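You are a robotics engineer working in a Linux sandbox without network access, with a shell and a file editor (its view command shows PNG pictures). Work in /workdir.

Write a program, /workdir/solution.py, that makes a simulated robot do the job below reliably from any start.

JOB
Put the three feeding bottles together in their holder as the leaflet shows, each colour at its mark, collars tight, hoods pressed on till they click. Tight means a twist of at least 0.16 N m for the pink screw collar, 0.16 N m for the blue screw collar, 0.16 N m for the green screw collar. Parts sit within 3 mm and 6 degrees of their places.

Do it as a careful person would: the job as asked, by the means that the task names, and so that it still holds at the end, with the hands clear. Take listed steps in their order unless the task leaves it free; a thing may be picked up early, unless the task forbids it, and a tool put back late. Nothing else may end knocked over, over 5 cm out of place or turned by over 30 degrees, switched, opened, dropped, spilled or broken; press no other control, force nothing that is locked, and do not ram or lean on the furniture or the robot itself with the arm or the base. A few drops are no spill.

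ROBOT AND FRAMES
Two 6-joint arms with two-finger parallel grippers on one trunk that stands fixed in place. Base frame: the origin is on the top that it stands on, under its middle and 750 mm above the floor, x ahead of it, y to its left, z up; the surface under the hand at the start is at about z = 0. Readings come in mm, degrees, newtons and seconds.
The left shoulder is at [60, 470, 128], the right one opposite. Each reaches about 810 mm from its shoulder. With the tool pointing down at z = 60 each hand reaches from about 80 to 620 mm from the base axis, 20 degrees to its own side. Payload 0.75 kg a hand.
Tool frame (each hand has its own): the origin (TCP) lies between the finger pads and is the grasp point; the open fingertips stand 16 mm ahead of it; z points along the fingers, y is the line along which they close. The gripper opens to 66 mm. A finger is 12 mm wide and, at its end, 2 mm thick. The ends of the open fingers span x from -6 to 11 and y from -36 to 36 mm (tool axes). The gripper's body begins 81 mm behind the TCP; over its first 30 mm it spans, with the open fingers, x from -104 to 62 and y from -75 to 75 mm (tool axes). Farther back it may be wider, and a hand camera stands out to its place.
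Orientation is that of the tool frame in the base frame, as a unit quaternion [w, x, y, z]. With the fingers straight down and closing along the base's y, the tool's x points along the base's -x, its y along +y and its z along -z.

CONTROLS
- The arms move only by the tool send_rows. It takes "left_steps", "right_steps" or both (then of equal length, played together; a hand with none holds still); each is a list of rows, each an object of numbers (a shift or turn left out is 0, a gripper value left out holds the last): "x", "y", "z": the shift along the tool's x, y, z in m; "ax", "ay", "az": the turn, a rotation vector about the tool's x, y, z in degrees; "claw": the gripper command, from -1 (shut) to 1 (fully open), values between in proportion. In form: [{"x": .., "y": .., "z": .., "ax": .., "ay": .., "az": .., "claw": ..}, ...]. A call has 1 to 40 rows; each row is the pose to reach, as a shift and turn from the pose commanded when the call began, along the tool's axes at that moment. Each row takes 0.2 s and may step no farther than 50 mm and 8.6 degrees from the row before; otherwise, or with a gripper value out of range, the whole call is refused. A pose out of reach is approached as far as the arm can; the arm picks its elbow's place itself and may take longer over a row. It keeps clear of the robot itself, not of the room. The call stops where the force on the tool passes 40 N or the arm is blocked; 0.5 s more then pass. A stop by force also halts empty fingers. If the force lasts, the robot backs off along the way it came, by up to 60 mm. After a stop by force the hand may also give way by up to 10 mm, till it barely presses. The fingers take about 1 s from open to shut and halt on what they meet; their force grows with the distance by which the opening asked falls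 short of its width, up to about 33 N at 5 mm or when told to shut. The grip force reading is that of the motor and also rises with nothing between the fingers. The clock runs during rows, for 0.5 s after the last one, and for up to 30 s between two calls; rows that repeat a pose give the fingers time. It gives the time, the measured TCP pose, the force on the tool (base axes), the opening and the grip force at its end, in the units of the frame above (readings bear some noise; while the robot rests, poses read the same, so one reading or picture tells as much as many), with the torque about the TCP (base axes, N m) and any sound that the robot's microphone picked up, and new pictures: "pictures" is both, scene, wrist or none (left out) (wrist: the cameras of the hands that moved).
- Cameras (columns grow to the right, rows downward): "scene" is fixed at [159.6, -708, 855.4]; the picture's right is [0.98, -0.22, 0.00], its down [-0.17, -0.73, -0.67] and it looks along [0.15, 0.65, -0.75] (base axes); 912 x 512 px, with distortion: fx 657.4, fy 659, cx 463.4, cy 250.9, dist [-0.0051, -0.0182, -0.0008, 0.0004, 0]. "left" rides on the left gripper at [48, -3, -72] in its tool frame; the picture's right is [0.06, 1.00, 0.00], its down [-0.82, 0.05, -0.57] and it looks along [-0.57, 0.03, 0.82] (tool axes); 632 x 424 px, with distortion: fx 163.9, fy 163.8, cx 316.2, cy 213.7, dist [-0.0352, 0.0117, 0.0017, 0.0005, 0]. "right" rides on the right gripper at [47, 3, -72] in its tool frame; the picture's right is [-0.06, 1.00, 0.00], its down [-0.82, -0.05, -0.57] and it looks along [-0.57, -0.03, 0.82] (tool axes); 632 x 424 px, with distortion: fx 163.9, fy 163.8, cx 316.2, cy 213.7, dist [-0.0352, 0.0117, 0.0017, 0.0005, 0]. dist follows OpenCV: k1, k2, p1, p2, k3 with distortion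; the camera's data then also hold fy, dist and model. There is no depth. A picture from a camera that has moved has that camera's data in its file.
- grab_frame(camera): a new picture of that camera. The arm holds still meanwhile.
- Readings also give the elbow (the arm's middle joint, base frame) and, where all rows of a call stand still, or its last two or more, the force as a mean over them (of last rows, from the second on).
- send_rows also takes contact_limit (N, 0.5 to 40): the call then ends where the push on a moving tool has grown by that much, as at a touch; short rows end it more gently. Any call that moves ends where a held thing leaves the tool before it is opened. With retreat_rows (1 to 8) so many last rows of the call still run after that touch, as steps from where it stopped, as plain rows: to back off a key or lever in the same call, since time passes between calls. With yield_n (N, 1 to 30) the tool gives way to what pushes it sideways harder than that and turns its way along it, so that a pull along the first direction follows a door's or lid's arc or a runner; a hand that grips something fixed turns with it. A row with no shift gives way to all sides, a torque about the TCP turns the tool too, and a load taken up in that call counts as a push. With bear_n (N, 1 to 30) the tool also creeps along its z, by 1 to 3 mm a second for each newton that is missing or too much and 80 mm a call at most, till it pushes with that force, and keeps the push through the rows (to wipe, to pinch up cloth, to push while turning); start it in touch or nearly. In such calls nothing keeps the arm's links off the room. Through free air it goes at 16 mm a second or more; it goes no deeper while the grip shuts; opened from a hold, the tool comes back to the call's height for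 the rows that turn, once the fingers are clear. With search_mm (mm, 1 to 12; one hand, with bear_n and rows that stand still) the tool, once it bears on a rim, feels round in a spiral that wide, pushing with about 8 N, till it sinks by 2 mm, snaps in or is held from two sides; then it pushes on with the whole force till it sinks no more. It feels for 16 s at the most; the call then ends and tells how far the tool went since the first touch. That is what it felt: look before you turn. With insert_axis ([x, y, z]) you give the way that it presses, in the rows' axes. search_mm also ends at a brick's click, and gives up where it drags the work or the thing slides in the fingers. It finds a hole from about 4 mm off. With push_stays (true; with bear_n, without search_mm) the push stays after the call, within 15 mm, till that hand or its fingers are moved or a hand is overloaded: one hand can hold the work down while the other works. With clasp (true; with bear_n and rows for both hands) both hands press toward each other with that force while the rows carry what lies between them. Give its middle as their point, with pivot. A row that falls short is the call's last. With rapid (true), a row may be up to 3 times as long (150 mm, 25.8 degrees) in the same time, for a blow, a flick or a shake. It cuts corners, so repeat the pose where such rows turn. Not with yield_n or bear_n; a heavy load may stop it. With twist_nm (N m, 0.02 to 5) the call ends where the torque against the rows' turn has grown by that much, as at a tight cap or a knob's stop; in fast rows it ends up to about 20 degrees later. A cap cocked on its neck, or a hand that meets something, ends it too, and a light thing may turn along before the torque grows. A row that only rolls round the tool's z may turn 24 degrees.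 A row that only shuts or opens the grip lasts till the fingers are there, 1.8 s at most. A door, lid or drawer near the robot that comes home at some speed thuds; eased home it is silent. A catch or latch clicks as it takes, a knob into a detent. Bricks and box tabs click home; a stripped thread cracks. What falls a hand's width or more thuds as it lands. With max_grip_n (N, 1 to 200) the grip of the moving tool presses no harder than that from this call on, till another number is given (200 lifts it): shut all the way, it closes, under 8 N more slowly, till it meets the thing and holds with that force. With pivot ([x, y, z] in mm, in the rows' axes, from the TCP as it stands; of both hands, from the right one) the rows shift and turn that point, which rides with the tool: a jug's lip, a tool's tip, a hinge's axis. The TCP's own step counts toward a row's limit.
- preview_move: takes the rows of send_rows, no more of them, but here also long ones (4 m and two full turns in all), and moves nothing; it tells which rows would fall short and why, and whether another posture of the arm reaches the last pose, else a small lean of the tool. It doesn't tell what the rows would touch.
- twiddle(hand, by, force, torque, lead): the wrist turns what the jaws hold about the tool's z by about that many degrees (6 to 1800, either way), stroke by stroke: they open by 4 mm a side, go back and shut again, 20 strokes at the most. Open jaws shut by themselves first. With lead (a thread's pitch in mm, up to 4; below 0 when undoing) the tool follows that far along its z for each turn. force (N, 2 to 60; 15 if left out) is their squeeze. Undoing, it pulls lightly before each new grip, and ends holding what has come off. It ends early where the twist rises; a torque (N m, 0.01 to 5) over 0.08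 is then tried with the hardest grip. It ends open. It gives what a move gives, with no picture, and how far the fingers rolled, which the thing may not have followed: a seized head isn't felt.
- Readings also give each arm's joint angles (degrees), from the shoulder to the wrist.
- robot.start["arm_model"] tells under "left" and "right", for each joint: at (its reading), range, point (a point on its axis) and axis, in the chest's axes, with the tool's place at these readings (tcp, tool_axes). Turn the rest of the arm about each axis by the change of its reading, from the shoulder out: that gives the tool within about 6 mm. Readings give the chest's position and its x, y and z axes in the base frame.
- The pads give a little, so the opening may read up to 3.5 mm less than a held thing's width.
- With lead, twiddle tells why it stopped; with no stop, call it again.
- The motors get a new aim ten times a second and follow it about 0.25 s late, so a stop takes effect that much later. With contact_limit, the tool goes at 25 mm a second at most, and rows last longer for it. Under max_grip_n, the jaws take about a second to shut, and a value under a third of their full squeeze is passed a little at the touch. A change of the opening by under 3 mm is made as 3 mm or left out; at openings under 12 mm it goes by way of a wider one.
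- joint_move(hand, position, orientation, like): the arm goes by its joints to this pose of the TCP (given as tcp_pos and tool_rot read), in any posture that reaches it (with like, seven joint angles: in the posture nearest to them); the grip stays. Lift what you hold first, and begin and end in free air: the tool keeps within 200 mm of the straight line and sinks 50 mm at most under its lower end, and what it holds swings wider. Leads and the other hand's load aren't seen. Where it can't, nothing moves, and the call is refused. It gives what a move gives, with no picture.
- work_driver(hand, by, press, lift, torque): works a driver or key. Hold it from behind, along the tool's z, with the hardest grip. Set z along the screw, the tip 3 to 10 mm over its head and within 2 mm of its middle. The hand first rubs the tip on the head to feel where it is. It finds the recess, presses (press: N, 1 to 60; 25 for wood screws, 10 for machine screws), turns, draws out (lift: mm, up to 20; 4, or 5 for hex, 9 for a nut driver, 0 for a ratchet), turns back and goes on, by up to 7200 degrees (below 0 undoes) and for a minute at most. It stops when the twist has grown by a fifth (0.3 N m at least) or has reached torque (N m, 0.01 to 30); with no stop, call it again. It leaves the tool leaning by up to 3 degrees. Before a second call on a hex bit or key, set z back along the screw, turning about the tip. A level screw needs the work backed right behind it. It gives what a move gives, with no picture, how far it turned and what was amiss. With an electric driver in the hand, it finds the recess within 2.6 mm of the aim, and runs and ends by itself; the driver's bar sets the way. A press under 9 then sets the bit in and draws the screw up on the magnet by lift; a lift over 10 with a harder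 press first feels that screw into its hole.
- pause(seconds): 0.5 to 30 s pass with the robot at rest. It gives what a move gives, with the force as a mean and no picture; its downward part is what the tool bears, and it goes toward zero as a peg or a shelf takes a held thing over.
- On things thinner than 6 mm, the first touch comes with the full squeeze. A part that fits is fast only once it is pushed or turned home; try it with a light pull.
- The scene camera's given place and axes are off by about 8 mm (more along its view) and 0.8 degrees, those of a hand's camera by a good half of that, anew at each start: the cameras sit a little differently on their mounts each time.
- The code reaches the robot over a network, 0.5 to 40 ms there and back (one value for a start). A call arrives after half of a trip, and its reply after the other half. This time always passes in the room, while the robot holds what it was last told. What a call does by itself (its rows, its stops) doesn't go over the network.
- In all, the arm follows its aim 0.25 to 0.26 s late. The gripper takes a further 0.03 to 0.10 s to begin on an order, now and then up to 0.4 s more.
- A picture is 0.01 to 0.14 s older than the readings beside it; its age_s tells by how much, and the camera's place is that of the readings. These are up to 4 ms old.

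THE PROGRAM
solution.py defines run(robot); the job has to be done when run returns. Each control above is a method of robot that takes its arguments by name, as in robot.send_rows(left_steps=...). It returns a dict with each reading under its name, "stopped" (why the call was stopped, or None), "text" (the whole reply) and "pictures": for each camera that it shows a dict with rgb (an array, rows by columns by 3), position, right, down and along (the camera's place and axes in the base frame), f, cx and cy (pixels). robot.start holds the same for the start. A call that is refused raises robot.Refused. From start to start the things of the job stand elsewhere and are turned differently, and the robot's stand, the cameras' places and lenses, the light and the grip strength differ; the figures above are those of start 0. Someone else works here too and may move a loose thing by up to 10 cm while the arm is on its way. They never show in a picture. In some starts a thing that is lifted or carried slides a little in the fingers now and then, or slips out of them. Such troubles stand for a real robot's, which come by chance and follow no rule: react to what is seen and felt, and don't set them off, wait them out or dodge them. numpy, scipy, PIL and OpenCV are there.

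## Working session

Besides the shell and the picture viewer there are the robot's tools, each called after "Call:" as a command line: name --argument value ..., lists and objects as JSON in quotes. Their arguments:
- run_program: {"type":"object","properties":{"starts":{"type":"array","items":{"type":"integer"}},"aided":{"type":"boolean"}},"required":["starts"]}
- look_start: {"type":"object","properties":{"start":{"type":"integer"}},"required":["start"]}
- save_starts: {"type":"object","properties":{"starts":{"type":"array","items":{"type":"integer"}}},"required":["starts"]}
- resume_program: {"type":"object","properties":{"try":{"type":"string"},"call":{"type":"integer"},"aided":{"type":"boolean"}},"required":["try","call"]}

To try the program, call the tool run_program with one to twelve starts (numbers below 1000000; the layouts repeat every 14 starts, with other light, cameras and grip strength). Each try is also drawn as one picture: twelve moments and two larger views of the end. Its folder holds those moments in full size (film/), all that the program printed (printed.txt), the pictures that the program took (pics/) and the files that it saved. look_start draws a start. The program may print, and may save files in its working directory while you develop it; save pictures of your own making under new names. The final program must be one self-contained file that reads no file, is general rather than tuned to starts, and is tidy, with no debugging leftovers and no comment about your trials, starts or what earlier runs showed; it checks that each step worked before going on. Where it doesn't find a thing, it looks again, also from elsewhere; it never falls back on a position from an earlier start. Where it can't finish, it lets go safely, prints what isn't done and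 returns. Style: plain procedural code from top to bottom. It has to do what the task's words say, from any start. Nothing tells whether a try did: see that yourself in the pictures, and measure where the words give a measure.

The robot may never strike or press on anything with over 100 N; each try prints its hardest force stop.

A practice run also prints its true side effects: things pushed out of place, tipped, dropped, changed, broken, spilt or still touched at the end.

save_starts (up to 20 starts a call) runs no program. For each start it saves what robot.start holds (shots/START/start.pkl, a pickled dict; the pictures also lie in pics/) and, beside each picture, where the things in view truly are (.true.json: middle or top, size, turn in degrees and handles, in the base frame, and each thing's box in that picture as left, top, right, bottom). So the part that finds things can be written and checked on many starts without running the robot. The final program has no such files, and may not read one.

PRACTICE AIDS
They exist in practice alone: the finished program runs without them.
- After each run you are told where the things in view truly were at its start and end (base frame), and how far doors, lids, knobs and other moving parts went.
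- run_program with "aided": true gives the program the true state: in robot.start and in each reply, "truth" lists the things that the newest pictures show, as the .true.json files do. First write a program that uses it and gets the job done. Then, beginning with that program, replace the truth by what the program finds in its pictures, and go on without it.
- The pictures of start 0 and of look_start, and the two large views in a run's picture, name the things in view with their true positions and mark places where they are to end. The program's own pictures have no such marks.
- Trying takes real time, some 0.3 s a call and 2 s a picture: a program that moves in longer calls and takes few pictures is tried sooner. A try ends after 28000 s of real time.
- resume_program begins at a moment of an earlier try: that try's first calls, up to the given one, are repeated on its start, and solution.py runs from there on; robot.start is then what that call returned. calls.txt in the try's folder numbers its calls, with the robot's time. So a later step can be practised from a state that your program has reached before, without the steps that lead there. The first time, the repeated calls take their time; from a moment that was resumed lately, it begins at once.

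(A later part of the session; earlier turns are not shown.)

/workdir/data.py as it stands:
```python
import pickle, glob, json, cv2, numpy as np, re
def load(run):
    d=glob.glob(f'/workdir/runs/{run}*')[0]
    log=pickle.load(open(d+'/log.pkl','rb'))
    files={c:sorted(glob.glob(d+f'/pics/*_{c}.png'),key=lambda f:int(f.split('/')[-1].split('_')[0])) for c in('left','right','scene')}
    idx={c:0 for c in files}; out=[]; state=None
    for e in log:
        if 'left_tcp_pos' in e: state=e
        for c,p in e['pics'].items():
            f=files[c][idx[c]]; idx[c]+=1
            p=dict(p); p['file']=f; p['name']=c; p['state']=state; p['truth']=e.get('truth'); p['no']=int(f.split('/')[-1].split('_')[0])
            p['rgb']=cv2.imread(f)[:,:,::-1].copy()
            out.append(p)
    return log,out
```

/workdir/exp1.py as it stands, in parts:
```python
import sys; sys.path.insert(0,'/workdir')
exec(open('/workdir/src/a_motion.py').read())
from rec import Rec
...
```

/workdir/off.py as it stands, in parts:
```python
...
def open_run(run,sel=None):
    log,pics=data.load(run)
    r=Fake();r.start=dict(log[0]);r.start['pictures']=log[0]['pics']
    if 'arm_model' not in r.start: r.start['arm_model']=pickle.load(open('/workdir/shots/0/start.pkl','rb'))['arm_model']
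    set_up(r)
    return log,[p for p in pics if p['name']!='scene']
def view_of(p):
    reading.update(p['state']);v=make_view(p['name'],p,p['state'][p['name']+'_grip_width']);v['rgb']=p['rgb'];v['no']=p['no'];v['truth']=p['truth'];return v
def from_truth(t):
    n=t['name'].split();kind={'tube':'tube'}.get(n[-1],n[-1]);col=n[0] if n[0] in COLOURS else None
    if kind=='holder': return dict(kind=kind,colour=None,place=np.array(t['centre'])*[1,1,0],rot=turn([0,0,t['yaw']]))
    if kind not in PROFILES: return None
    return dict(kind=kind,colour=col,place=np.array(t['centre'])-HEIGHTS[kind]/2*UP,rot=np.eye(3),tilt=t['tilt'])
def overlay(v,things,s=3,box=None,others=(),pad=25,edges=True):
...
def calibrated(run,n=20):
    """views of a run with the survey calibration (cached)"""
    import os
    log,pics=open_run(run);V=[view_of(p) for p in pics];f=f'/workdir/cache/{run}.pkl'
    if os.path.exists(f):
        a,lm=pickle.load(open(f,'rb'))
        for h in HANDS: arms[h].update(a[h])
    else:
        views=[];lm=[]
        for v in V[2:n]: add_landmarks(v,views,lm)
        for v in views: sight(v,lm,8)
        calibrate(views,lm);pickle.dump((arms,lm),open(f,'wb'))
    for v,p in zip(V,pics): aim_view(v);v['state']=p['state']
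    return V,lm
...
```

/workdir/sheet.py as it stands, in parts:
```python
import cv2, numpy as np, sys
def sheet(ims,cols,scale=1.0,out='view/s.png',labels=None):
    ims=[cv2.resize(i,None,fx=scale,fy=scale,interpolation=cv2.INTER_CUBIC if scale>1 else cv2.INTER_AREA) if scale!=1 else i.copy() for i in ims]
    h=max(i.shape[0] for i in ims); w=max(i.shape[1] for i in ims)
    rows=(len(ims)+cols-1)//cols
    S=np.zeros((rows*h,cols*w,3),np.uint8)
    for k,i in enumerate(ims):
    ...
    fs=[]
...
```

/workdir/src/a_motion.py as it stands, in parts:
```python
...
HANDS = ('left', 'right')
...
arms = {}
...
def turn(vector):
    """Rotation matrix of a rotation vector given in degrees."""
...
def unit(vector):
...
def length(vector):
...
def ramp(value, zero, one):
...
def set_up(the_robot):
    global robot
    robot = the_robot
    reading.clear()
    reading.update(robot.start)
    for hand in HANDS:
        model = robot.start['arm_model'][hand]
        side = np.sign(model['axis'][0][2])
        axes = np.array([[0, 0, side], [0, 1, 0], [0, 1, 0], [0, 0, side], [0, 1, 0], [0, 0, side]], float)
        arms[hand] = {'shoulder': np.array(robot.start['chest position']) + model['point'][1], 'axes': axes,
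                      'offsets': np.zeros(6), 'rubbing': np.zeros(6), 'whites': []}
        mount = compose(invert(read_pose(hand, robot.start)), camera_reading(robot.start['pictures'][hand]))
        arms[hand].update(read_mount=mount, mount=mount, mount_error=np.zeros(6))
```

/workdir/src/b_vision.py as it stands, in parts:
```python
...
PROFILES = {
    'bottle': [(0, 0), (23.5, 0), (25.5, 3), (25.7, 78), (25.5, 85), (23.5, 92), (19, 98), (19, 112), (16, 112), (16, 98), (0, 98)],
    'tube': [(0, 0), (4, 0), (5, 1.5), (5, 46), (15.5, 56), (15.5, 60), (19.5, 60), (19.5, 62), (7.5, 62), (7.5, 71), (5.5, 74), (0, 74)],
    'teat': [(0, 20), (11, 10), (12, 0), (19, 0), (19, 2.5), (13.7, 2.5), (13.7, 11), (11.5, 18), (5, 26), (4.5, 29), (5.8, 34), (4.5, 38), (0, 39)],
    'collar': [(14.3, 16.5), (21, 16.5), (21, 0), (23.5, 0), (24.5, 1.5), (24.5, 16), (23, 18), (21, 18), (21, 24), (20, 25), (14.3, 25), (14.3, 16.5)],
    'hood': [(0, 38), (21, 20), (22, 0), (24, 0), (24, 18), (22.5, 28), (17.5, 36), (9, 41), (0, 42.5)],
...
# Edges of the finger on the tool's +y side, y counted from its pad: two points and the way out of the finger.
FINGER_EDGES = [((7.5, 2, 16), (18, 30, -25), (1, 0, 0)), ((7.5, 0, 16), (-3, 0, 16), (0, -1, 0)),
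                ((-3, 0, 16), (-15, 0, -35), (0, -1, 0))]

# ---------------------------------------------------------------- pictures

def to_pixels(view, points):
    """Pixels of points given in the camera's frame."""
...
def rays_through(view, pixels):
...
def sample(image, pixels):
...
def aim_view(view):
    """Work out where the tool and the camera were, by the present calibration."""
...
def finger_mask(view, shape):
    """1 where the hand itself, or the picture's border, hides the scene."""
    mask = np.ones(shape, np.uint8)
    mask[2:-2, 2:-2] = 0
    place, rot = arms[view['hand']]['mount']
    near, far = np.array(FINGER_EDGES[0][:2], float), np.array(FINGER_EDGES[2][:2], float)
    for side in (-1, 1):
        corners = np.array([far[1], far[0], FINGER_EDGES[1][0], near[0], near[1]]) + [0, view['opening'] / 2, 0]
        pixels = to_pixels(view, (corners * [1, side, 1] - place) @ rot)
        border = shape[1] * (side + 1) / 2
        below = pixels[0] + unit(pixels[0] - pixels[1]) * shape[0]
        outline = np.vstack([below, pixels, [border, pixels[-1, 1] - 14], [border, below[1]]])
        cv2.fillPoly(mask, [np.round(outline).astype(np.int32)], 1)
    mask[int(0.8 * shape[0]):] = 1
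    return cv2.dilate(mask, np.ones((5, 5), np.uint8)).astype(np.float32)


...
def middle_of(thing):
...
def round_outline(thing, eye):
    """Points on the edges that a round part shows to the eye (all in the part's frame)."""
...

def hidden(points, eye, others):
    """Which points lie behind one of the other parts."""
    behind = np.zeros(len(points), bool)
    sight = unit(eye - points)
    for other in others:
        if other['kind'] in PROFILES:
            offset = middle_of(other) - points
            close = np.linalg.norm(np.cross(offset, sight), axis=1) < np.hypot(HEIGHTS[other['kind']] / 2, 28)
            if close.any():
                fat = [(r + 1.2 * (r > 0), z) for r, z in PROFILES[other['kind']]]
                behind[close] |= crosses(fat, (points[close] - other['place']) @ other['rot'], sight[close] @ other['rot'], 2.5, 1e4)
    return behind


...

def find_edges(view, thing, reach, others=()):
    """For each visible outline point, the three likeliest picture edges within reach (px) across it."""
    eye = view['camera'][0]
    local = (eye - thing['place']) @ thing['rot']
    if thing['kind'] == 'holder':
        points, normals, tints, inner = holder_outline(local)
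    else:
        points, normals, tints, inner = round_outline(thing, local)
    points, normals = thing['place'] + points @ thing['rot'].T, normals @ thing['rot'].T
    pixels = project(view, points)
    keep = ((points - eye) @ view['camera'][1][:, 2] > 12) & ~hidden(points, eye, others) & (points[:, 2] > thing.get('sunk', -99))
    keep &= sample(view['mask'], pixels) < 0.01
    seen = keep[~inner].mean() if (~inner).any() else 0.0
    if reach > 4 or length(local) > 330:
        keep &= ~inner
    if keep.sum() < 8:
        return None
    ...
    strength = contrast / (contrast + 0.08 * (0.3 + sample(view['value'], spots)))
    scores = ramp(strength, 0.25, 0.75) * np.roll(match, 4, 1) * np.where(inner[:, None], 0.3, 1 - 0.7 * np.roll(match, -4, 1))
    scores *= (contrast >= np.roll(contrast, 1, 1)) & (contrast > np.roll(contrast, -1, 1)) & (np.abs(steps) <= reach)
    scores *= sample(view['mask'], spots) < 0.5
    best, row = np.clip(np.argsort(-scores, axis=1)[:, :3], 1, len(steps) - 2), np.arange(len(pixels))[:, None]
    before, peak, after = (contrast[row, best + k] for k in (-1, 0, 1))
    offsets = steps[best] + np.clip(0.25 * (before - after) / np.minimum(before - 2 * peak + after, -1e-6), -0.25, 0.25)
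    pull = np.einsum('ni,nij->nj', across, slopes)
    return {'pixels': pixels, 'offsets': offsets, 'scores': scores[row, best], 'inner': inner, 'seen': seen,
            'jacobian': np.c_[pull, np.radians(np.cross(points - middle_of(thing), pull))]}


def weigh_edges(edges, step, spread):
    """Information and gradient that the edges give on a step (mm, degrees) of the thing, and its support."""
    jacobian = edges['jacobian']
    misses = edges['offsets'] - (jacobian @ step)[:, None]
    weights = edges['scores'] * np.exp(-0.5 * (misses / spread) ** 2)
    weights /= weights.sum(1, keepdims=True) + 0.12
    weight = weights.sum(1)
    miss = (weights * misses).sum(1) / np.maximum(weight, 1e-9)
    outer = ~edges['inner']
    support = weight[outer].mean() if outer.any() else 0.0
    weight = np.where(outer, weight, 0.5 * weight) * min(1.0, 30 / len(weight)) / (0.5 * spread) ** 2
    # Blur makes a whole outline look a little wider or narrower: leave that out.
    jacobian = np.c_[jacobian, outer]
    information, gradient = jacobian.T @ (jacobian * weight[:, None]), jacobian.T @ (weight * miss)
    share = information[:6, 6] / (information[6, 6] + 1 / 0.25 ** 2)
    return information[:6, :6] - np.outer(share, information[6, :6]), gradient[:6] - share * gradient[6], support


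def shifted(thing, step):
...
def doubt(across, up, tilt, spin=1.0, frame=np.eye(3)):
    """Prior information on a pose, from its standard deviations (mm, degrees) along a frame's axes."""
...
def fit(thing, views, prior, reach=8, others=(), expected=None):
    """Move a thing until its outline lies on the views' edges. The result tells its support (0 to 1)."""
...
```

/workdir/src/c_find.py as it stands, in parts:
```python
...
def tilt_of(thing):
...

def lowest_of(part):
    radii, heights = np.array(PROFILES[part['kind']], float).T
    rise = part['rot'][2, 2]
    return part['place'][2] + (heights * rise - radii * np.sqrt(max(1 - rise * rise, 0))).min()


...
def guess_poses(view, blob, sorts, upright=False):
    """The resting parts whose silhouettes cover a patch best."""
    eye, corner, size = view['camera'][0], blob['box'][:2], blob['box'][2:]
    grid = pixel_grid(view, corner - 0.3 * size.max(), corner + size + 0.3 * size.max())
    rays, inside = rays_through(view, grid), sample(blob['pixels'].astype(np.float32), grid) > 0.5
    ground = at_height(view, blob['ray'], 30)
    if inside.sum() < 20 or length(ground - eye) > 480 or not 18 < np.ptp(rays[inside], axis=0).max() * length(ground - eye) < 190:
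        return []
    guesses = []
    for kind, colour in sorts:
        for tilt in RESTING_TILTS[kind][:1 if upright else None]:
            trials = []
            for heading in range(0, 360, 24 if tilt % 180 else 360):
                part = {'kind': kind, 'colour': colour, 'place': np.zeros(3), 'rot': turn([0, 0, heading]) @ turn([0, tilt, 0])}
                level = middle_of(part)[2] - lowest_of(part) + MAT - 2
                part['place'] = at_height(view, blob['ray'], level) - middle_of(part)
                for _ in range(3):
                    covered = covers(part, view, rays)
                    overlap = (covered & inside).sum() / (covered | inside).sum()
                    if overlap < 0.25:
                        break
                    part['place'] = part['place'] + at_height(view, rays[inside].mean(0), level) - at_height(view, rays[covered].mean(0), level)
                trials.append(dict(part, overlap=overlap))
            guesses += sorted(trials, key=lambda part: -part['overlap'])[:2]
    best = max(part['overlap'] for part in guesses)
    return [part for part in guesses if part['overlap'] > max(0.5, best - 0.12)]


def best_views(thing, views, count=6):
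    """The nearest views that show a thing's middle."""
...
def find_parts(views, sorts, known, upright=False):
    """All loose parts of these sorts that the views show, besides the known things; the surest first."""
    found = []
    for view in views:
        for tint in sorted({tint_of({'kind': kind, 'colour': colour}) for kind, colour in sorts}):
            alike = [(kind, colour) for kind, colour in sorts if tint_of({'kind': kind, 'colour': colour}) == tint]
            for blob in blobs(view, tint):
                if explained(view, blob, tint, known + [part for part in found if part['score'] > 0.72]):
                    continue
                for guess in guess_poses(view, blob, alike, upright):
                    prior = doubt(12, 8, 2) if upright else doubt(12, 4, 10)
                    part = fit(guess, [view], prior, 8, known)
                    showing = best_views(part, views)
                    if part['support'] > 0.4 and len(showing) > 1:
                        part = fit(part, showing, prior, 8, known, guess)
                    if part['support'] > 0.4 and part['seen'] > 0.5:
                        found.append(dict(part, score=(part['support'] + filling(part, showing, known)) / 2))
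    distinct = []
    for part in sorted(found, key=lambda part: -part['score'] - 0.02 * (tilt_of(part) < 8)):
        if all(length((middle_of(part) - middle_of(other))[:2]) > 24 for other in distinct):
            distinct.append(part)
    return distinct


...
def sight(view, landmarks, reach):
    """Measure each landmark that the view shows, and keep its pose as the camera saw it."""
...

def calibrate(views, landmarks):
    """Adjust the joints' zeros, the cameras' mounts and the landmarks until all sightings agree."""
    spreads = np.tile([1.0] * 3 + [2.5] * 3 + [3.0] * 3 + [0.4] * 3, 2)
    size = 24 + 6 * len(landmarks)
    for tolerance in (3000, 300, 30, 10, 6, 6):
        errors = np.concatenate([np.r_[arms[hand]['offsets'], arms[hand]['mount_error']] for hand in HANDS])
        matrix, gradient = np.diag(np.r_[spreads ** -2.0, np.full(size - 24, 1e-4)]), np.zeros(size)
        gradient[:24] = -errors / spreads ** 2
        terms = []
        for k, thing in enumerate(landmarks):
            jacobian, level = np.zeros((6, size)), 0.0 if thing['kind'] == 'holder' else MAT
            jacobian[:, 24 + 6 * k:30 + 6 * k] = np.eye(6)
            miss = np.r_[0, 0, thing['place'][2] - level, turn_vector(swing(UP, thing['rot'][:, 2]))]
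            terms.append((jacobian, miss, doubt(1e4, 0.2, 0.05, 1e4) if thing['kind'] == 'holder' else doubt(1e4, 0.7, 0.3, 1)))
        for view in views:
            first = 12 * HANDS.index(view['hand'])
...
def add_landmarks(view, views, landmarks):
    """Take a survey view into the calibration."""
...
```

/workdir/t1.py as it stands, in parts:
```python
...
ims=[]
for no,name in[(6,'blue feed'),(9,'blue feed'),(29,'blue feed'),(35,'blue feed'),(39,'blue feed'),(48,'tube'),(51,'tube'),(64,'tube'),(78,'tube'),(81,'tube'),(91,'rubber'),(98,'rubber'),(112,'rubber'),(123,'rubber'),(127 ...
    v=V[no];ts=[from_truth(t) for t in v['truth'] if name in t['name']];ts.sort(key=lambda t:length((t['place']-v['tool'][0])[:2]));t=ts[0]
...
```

View /workdir/view/s.png

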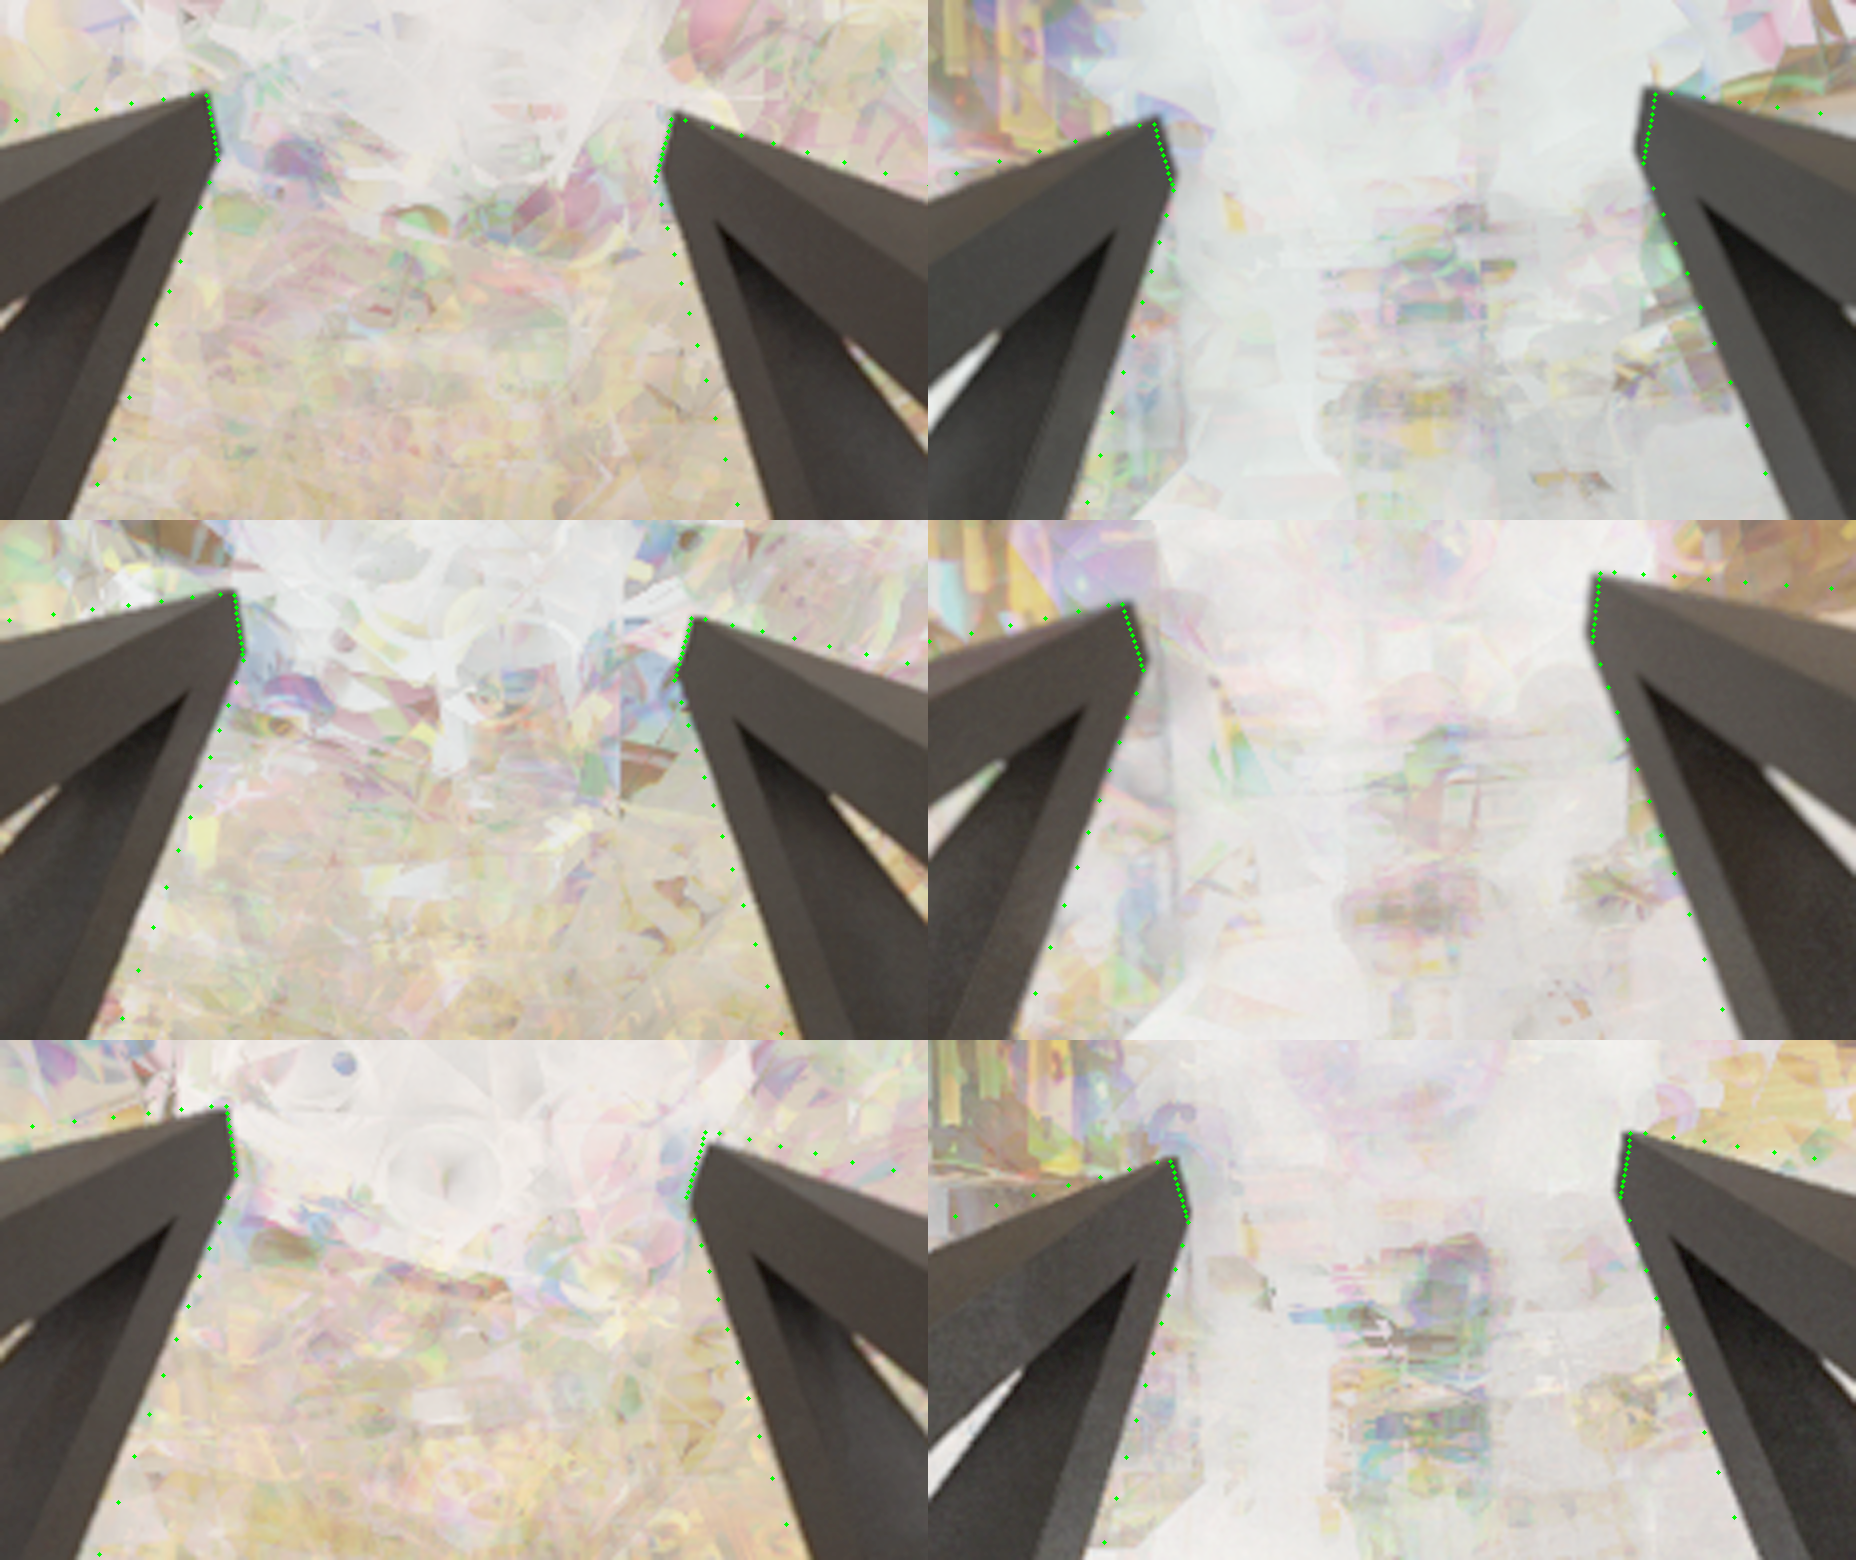

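```bash
cd /workdir; cat > fitfing.py <<'EOF'
exec(open('/workdir/off.py').read())
from scipy.optimize import least_squares
def lines(p):
    x1,x2,y0,y1,ox,oy,fx,fy=p
    return np.array([[(x1,y1,16),(ox,oy,-10)],[(x1,y0,16),(x2,y0,16)],[(x2,y0,16),(fx,fy,-30)]],float)
p0=np.array([7.5,-3,0,1,14,17,-14,0.5])
D=[];M=[]
for run,n in(('012_start2',20),('012_start11',20),('012_start4',20),('004',0)):
    if run=='004':
        log,pics=open_run(run);V=[view_of(p) for p in pics];views=[];lm=[]
        import os
        if not os.path.exists('cache/004.pkl'):
            for v in V:
                if v['tool'][0][2]>140 and v['no']<125: add_landmarks(v,views,lm)
            pickle.dump((arms,lm),open('cache/004.pkl','wb'))
    V,lm=calibrated(run)
    for h in HANDS:
        if run=='004' and h=='right': continue
        M.append((run,h,arms[h]['mount']));P,R=arms[h]['mount']
        for v in V:
            if v['hand']!=h: continue
            g=cv2.GaussianBlur(v['rgb'].astype(np.float32).mean(2)/255,(0,0),.6)
            for sd in(-1,1):
                for li,(a,b) in enumerate(lines(p0)):
                    pts=(a+np.linspace(.2,.85,5 if li==1 else 9)[:,None]*(b-a)+[0,v['opening']/2,0])*[1,sd,1]
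                    u=to_pixels(v,(pts-P)@R);t=unit(u[-1]-u[0]);n=np.array([t[1],-t[0]])
                    c=to_pixels(v,((np.array([[2,v['opening']/2+2,5]])*[1,sd,1])-P)@R)[0]
                    if n@(u[0]-c)<0:n=-n
                    st=np.arange(-7,7.01,.25);S=sample(g,u[:,None]+st[None,:,None]*n);G=np.gradient(S,axis=1)
                    for k in range(len(u)):
                        j=np.argmax(G[k,10:-10])+10
                        if S[k,j+9]-S[k,j-9]>.3 and S[k,j-9]<.3:
                            w=np.maximum(G[k,j-8:j+9]-.2*G[k,j],0);e=u[k]+n*(w@st[j-8:j+9])/w.sum()
                            ray=rays_through(dict(v,camera=(P*0,np.eye(3))),e)[0]
                            D.append((len(M)-1,sd,li,v['opening'],*ray))
D=np.array(D);print(len(D),np.unique(D[:,3].round(-1),return_counts=True))
def res(x):
    L=lines(x[:8]);out=[];dm=x[8:].reshape(-1,6)
    for i,(run,h,(P,R)) in enumerate(M):
        d=D[D[:,0]==i];l=L[d[:,2].astype(int)].copy();l[:,:,1]+=d[:,3:4]/2;l[:,:,1]*=d[:,1:2]
        P2=P+dm[i,:3];n=unit(np.cross(l[:,0]-P2,l[:,1]-P2));w=np.where(d[:,3]>60,.3,1)
        out.append(((d[:,4:]@(turn(dm[i,3:])@R).T)*n).sum(1)*164/.3*w*.3)
    return np.concatenate(out+[(dm/[.4,.4,1.5,.08,.08,.08]).ravel(),(x[:8]-p0)/4])
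r=least_squares(res,np.r_[p0,np.zeros(6*len(M))],loss='soft_l1',f_scale=1.0)
print(r.x[:8],np.sqrt(np.diag(np.linalg.inv(r.jac.T@r.jac)))[:8])
for m,d in zip(M,r.x[8:].reshape(-1,6)):print(m[:2],d)
print(np.median(np.abs(r.fun[:len(D)])))
EOF
python3 fitfing.py
```

```text
3734 (array([10., 30., 40., 50., 70.]), array([  91,  254,   49,   26, 3314]))
[  7.35  -2.75   0.05   1.05  12.49  12.86 -19.57   4.62] [0.58 0.46 0.11 1.33 0.46 0.98 0.71 0.25]
('012_start2', 'left') [-0.87 -0.27 -0.72 -0.04 -0.02  0.3 ]
('012_start2', 'right') [ 0.21  0.51 -3.62  0.    0.   -0.04]
('012_start11', 'left') [-0.6  -0.17 -0.91  0.1  -0.02 -0.17]
('012_start11', 'right') [ 0.84  0.43 -3.9   0.02  0.02 -0.06]
('012_start4', 'left') [ 0.4  -0.26 -0.07  0.04  0.02 -0.08]
('012_start4', 'right') [ 0.45  0.33 -3.1   0.03  0.01 -0.1 ]
('004', 'left') [-1.39 -0.3   0.    0.01 -0.01  0.01]
0.08445623694164053
```

```bash
cd /workdir; python3 - <<'EOF'
s=open('src/b_vision.py').read()
old=s[s.index("FINGER_EDGES = "):s.index("\n\n# ---------------------------------------------------------------- pictures")]
s=s.replace(old,'''FINGER_EDGES = [((7.35, 1.05, 16), (12.5, 12.9, -10), (1, 0, 0)), ((7.35, 0.05, 16), (-2.75, 0.05, 16), (0, -1, 0)),
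                ((-2.75, 0.05, 16), (-19.6, 4.6, -30), (0, -1, 0))]
''')
s=s.replace('''def hidden(points''','''def finger_outline(opening, eye):
    """Points on the fingers' edges, in the tool's frame."""
    points, normals = [], []
    for side in (-1, 1):
        for start, end, out in np.array(FINGER_EDGES, float):
            spots = (start + np.linspace(0.2, 0.85, 10)[:, None] * (end - start) + [0, opening / 2, 0]) * [1, side, 1]
            across = unit(np.cross((end - start) * [1, side, 1], eye - spots))
            points.append(spots)
            normals.append(across * np.sign(across @ (out * [1, side, 1]))[:, None])
    points = np.vstack(points)
    return points, np.vstack(normals), np.full(len(points), 'dark'), np.zeros(len(points), bool)


def hidden(points''')
s=s.replace('''    else:
        points, normals, tints, inner = round_outline(thing, local)''','''    elif thing['kind'] == 'fingers':
        points, normals, tints, inner = finger_outline(view['opening'], local)
    else:
        points, normals, tints, inner = round_outline(thing, local)''')
s=s.replace("[border, pixels[-1, 1] - 14]","[border, pixels[-1, 1] + 20]")
open('src/b_vision.py','w').write(s)
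s=open('src/a_motion.py').read()
s=s.replace("mount_error=np.zeros(6))","mount_error=np.zeros(6), fingers=None)")
open('src/a_motion.py','w').write(s)
s=open('src/c_find.py').read()
s=s.replace('''def calibrate(views, landmarks):''','''def sight_fingers(hand, views):
    """Find the camera's place on its hand from the fingers, seen against the views' brightest backgrounds."""
    own = [view for view in views if view['hand'] == hand]
    image = np.percentile([view['image'] for view in own], 75, axis=0).astype(np.float32)
    value, (place, rot) = image.max(2), own[0]['tool']
    still = dict(own[0], image=image, value=value, mask=0 * value, maps={'dark': ramp(value, 0.42, 0.25)})
    fingers = fit({'kind': 'fingers', 'colour': None, 'place': place, 'rot': rot}, [still], doubt(4, 4, 0.02, 0.02), 8)
    if fingers['support'] > 0.6:
        arms[hand]['fingers'] = arms[hand]['mount_error'][:3] - (fingers['place'] - place) @ rot


def calibrate(views, landmarks):''')
s=s.replace('''    spreads = np.tile([1.0] * 3 + [2.5] * 3 + [3.0] * 3 + [0.4] * 3, 2)
    size = 24 + 6 * len(landmarks)
''','''    spreads, expected = np.tile([1.0] * 3 + [2.5] * 3 + [3.0] * 3 + [0.4] * 3, 2), np.zeros(24)
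    for first, hand in zip((6, 18), HANDS):
        if arms[hand]['fingers'] is not None:
            spreads[first:first + 3], expected[first:first + 3] = 0.15, arms[hand]['fingers']
    size = 24 + 6 * len(landmarks)
''')
s=s.replace("gradient[:24] = -errors / spreads ** 2","gradient[:24] = (expected - errors) / spreads ** 2")
s=s.replace("if inside.sum() < 20 or length(ground - eye) > 480 or not","if inside.sum() < 20 or not on_table(ground) or length(ground - eye) > 480 or not")
s=s.replace('''def lowest_of(part):''','''def on_table(spot):
    """Whether a spot lies in the part of the table that the hands can work on."""
    return 70 < spot[0] < 530 and abs(spot[1]) < 680


def lowest_of(part):''')
s=s.replace("if part['overlap'] > max(0.5, best - 0.12)]","if part['overlap'] > max(0.5, best - 0.1 - 0.15 * (tilt_of(part) < 1))]")
s=s.replace("-part['score'] - 0.02 * (tilt","-part['score'] - 0.05 * (tilt")
s+='''

def refine_calibration(views, landmarks):
    for hand in {view['hand'] for view in views}:
        sight_fingers(hand, views)
    calibrate(views, landmarks)
    for view in views:
        sight(view, landmarks, 8)
    calibrate(views, landmarks)
'''
open('src/c_find.py','w').write(s)
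s=open('off.py').read()
s=s.replace('''        for v in V[2:n]: add_landmarks(v,views,lm)
        for v in views: sight(v,lm,8)
        calibrate(views,lm);pickle''','''        for v in (V[2:n] if run!='004' else [v for v in V if v['tool'][0][2]>140 and v['no']<125 and v['opening']>65]): add_landmarks(v,views,lm)
        refine_calibration(views,lm);pickle''')
open('off.py','w').write(s)
EOF
cat > t4.py <<'EOF'
exec(open('/workdir/off.py').read())
for run in sys.argv[1:]:
    t0=time.time();V,lm=calibrated(run);t1=time.time()
    for h in HANDS: print(run,arms[h]['offsets'],arms[h]['mount_error'],arms[h]['fingers'])
    print(' '.join('%s %.1f'%(t['kind'][:3],t['place'][2]) for t in lm),t1-t0)
EOF
rm cache/*; (python3 t4.py 012_start2 004 > o1.txt &  python3 t4.py 012_start11 012_start4 > o2.txt; wait); cat o1.txt o2.txt
```

```text
012_start2 [-2.3  -0.13 -0.34  4.85  1.88 -2.  ] [ 0.38  2.83  2.37 -0.24  0.06 -0.5 ] [0.18 2.74 2.33]
012_start2 [-0.13  0.   -0.26  0.79 -0.08  1.07] [-2.46 -1.96  5.73 -0.3   0.19  0.25] [-2.46 -1.92  5.64]
hol -0.5 tub 9.0 tub 8.8 tea 7.7 col 8.2 tea 7.5 hoo 6.5 tea 8.3 tub 8.0 hoo 9.7 hoo 9.7 hoo 6.2 bot 9.0 hoo 9.5 bot 9.0 bot 10.8 tub 8.0 20.282235622406006
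004 [-0.88  0.13 -0.1   1.89 -0.   -1.18] [-4.11  1.63  3.14  0.12  0.25 -0.17] [-4.64  1.61  3.17]
004 [-0.24  0.06 -0.27  1.75 -0.66  1.03] [-3.42  0.7  -3.19 -0.4  -0.02 -0.02] [-3.44  0.69 -3.19]
hoo 8.7 hoo 8.8 col 13.6 hol -1.5 tea 7.7 tub 8.1 bot 8.5 tea 8.0 col 8.1 col 7.4 col 7.9 hoo 4.5 tea 8.1 tub 7.8 tub 1.5 bot 9.0 bot 9.0 45.99303603172302
012_start11 [ 1.14  0.8  -0.57 -2.9  -1.24  2.11] [-1.92 -0.68 -1.27 -0.62  0.22 -0.23] [-2.01 -0.7  -1.33]
012_start11 [ 0.19  0.33 -0.49  0.76 -0.67  4.93] [-4.93  3.24 -1.5  -0.65  0.21  0.35] [-4.88  3.29 -1.59]
hol -0.3 hoo 8.0 tea 8.0 tea 8.6 col 8.8 hoo 8.1 tea 8.4 col 7.9 col 8.4 hoo 8.8 hoo 8.3 bot 8.4 tub 8.9 bot 8.2 17.503180980682373
012_start4 [ 0.05  0.49  0.21 -2.61  3.11 -1.03] [-2.64  0.09  3.41 -0.14 -0.23 -0.1 ] [-2.56  0.06  3.41]
012_start4 [ 1.33  0.54 -0.64  1.03 -0.64  0.86] [ 2.27 -1.42 -0.45 -0.26 -0.37  0.23] [ 2.28 -1.39 -0.52]
hol -0.3 tea 8.4 tub 7.2 tea 8.2 tub 7.8 col 9.1 tub 8.2 hoo 6.6 col 8.9 hoo 9.4 hoo 8.7 hoo 9.3 bot 6.9 tea 11.0 bot 7.0 bot 7.0 tea 8.0 19.654759407043457
```

```bash
cd /workdir; cat > fitprof.py <<'EOF'
exec(open('/workdir/off.py').read())
import os
src=open('/workdir/src/b_vision.py').read()
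f=src[src.index('def find_edges'):src.index('def weigh_edges')].replace("return {'pixels'","return {'points':points,'pull':pull,'pixels'");exec(f)
if os.path.exists('cache/prof.pkl'): PROFILES.update(pickle.load(open('cache/prof.pkl','rb')))
sets=[]
for run in('012_start2','012_start11','012_start4','004'):
    V,lm=calibrated(run);S=V[2:20] if run!='004' else [v for v in V if v['tool'][0][2]>140 and v['no']<125 and v['opening']>65]
    holder=[t for t in lm if t['kind']=='holder'];f=f'cache/{run}_parts.pkl'
    parts=pickle.load(open(f,'rb')) if os.path.exists(f) else [p for p in find_parts(S,SORTS,holder) if p['score']>.6]
    parts=[fit(p,best_views(p,S),doubt(3,3,5),4,holder+[o for o in parts if o is not p]) for p in parts]
    lm=holder+[p for p in parts if tilt_of(p)<6];refine_calibration(S,lm)
    for v in V: aim_view(v)
    pickle.dump((arms,lm),open(f'cache/{run}.pkl','wb'));pickle.dump(parts,open(f,'wb'))
    print(run,len(parts),' '.join('%s %.1f'%(t['kind'][:3],t['place'][2]) for t in lm))
    for h in HANDS: print('  ',arms[h]['offsets'],arms[h]['mount_error'],arms[h]['fingers'])
    for p in parts:
        vs=[v for v in best_views(p,V[2:],10) if length(v['camera'][0]-middle_of(p))<330 and length((v['tool'][0]-middle_of(p)))>45]
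        up=tilt_of(p)<6
        if up: p=dict(p,rot=np.eye(3),place=np.r_[p['place'][:2],8. if p['place'][2]>4 else 0.])
        if vs: sets.append([p,vs,holder+[o for o in parts if length(o['place']-p['place'])>15],up])
V,lm=calibrated('004');A={h:dict(arms[h]) for h in HANDS}
log,pics=open_run('007');arms.update(A);W={p['no']:view_of(p) for p in pics if p['name']=='left'}
for nos,name,z in[((6,9),'blue feed',8),((35,39),'blue feed',11),((48,51),'tube',8),((78,81),'tube',63),((91,98),'rubber',8),((123,127),'rubber',125),((136,142),'blue scr',8)]:
    v=W[nos[0]];ts=[from_truth(t) for t in v['truth'] if name in t['name']];ts.sort(key=lambda t:length((t['place']-v['tool'][0])[:2]));t=ts[0];t['place'][2]=z
    if z>8: t['sunk']={11:36,63:123,125:124}[z]
    t=fit(t,[W[n] for n in nos],doubt(3,.01,.01),8)
    sets.append([t,[W[n] for n in nos],[],True])
for kind in RESTING_TILTS:
    prof0=np.array(PROFILES[kind],float);prof=prof0.copy();n=len(prof)
    for it in range(4):
        H=np.zeros((2*n,2*n));g=np.zeros(2*n);sup=[]
        for s in sets:
            p,vs,others,up=s
            if p['kind']!=kind: continue
            rows=[]
            for v in vs:
                e=find_edges(v,p,2.5,others)
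                if not e: continue
                w=e['scores']*np.exp(-.5*(e['offsets']/(1.2 if it<2 else .8))**2);w/=w.sum(1,keepdims=True)+.12;wt=w.sum(1);miss=(w*e['offsets']).sum(1)/np.maximum(wt,1e-9)
                loc=(e['points']-p['place'])@p['rot'];rz=np.c_[np.hypot(loc[:,0],loc[:,1]),loc[:,2]]
                d=np.diff(prof,axis=0);sh=np.clip(((rz[:,None]-prof[:-1])*d).sum(2)/(d*d).sum(1),0,1)
                k=np.linalg.norm(prof[:-1]+sh[...,None]*d-rz[:,None],axis=2).argmin(1);sh=sh[np.arange(len(k)),k]
                pl=e['pull']@p['rot'];pr=(pl[:,:2]*loc[:,:2]).sum(1)/rz[:,0];J=np.zeros((len(k),n,2));i=np.arange(len(k))
                J[i,k]+=(1-sh)[:,None]*np.c_[pr,pl[:,2]];J[i,k+1]+=sh[:,None]*np.c_[pr,pl[:,2]]
                if kind=='collar': J[:,0]+=J[:,-1];J[:,-1]=0
                rows.append((J.reshape(len(k),-1),e['jacobian'],~e['inner'],miss,wt*min(1,40/len(k))/.4**2));sup.append(wt[~e['inner']].mean() if (~e['inner']).any() else 0)
            if not rows: continue
            m=len(rows);N=2*n+6+7*m;HH=np.zeros((N,N));gg=np.zeros(N)
            for j,(J,Jp,o,miss,wt) in enumerate(rows):
                F=np.zeros((len(J),N));F[:,:2*n]=J;F[:,2*n:2*n+6]=Jp;F[:,2*n+6+7*j:2*n+12+7*j]=Jp;F[:,2*n+12+7*j]=o
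                HH+=F.T@(F*wt[:,None]);gg+=F.T@(wt*miss)
            pri=np.r_[np.zeros(2*n),np.diag(doubt(5,.5,.2) if up else doubt(5,5,5)),np.tile(1/np.array([.3,.3,.3,.1,.1,.1,.15])**2,m)];HH+=np.diag(pri)
            B=np.linalg.solve(HH[2*n:,2*n:],np.c_[HH[2*n:,:2*n],gg[2*n:]])
            H+=HH[:2*n,:2*n]-HH[:2*n,2*n:]@B[:,:-1];g+=gg[:2*n]-HH[:2*n,2*n:]@B[:,-1]
            st=B[:6,-1].copy()
            if up: st[2:]=0
            s[0]=shifted(p,st)
        sig=np.ones((n,2))*1.0;sig[prof0[:,0]==0,0]=1e-3;sig[prof0[:,1]==0,1]=1e-3;sig[prof0[:,1]==prof0[:,1].max(),1]=.15
        Pm=np.diag(1/sig.ravel()**2)
        for k in range(n-1):
            for a in(0,1):
                if abs(prof0[k,a]-prof0[k+1,a])<1e-3: r=np.zeros(2*n);r[2*k+a]=1;r[2*k+2+a]=-1;Pm+=np.outer(r,r)*1e8
        prof+=np.linalg.solve(H+Pm,g+Pm@(prof0-prof).ravel()).reshape(n,2)
        if kind=='collar': prof[-1]=prof[0]
        prof=prof.round(2);prof[prof0==0]=0
        PROFILES[kind]=[tuple(map(float,q)) for q in prof]
    print(kind,round(np.mean(sup),3),len(sup),[tuple(round(x,1) for x in q) for q in PROFILES[kind]])
pickle.dump(PROFILES,open('cache/prof.pkl','wb'))
ims=[]
for kind in RESTING_TILTS:
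    c=sorted([(length(v['camera'][0]-middle_of(s[0])),i,j) for i,s in enumerate(sets) if s[0]['kind']==kind for j,v in enumerate(s[1])])[:6]
    for _,i,j in c: ims.append(overlay(sets[i][1][j],[fit(sets[i][0],[sets[i][1][j]],doubt(1,.5,.3),4)],s=5,box='auto'))
sheet(ims,6)
EOF
time python3 fitprof.py
```

```text
Traceback (most recent call last):
  File "/workdir/fitprof.py", line 12, in <module>
    lm=holder+[p for p in parts if tilt_of(p)<6];refine_calibration(S,lm)
                                                 ~~~~~~~~~~~~~~~~~~^^^^^^
  File "/workdir/src/c_find.py", line 234, in refine_calibration
    calibrate(views, landmarks)
    ~~~~~~~~~^^^^^^^^^^^^^^^^^^
  File "/workdir/src/c_find.py", line 196, in calibrate
    for k, (relative, information) in view['sightings'].items():
                                      ~~~~^^^^^^^^^^^^^
KeyError: 'sightings'

real	0m36.800s
user	0m36.400s
sys	0m0.700s
```

```bash
cd /workdir; python3 - <<'EOF'
s=open('src/c_find.py').read()
s=s[:s.index("def refine_calibration")]+'''def refine_calibration(views, landmarks):
    for _ in range(2):
        for hand in {view['hand'] for view in views}:
            sight_fingers(hand, views)
        for view in views:
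            sight(view, landmarks, 8)
        calibrate(views, landmarks)
'''
open('src/c_find.py','w').write(s)
EOF
time python3 fitprof.py
```

```text
bash:  3050 Killed                     python3 fitprof.py

real	9m12.672s
user	2m52.560s
sys	2m14.361s
```

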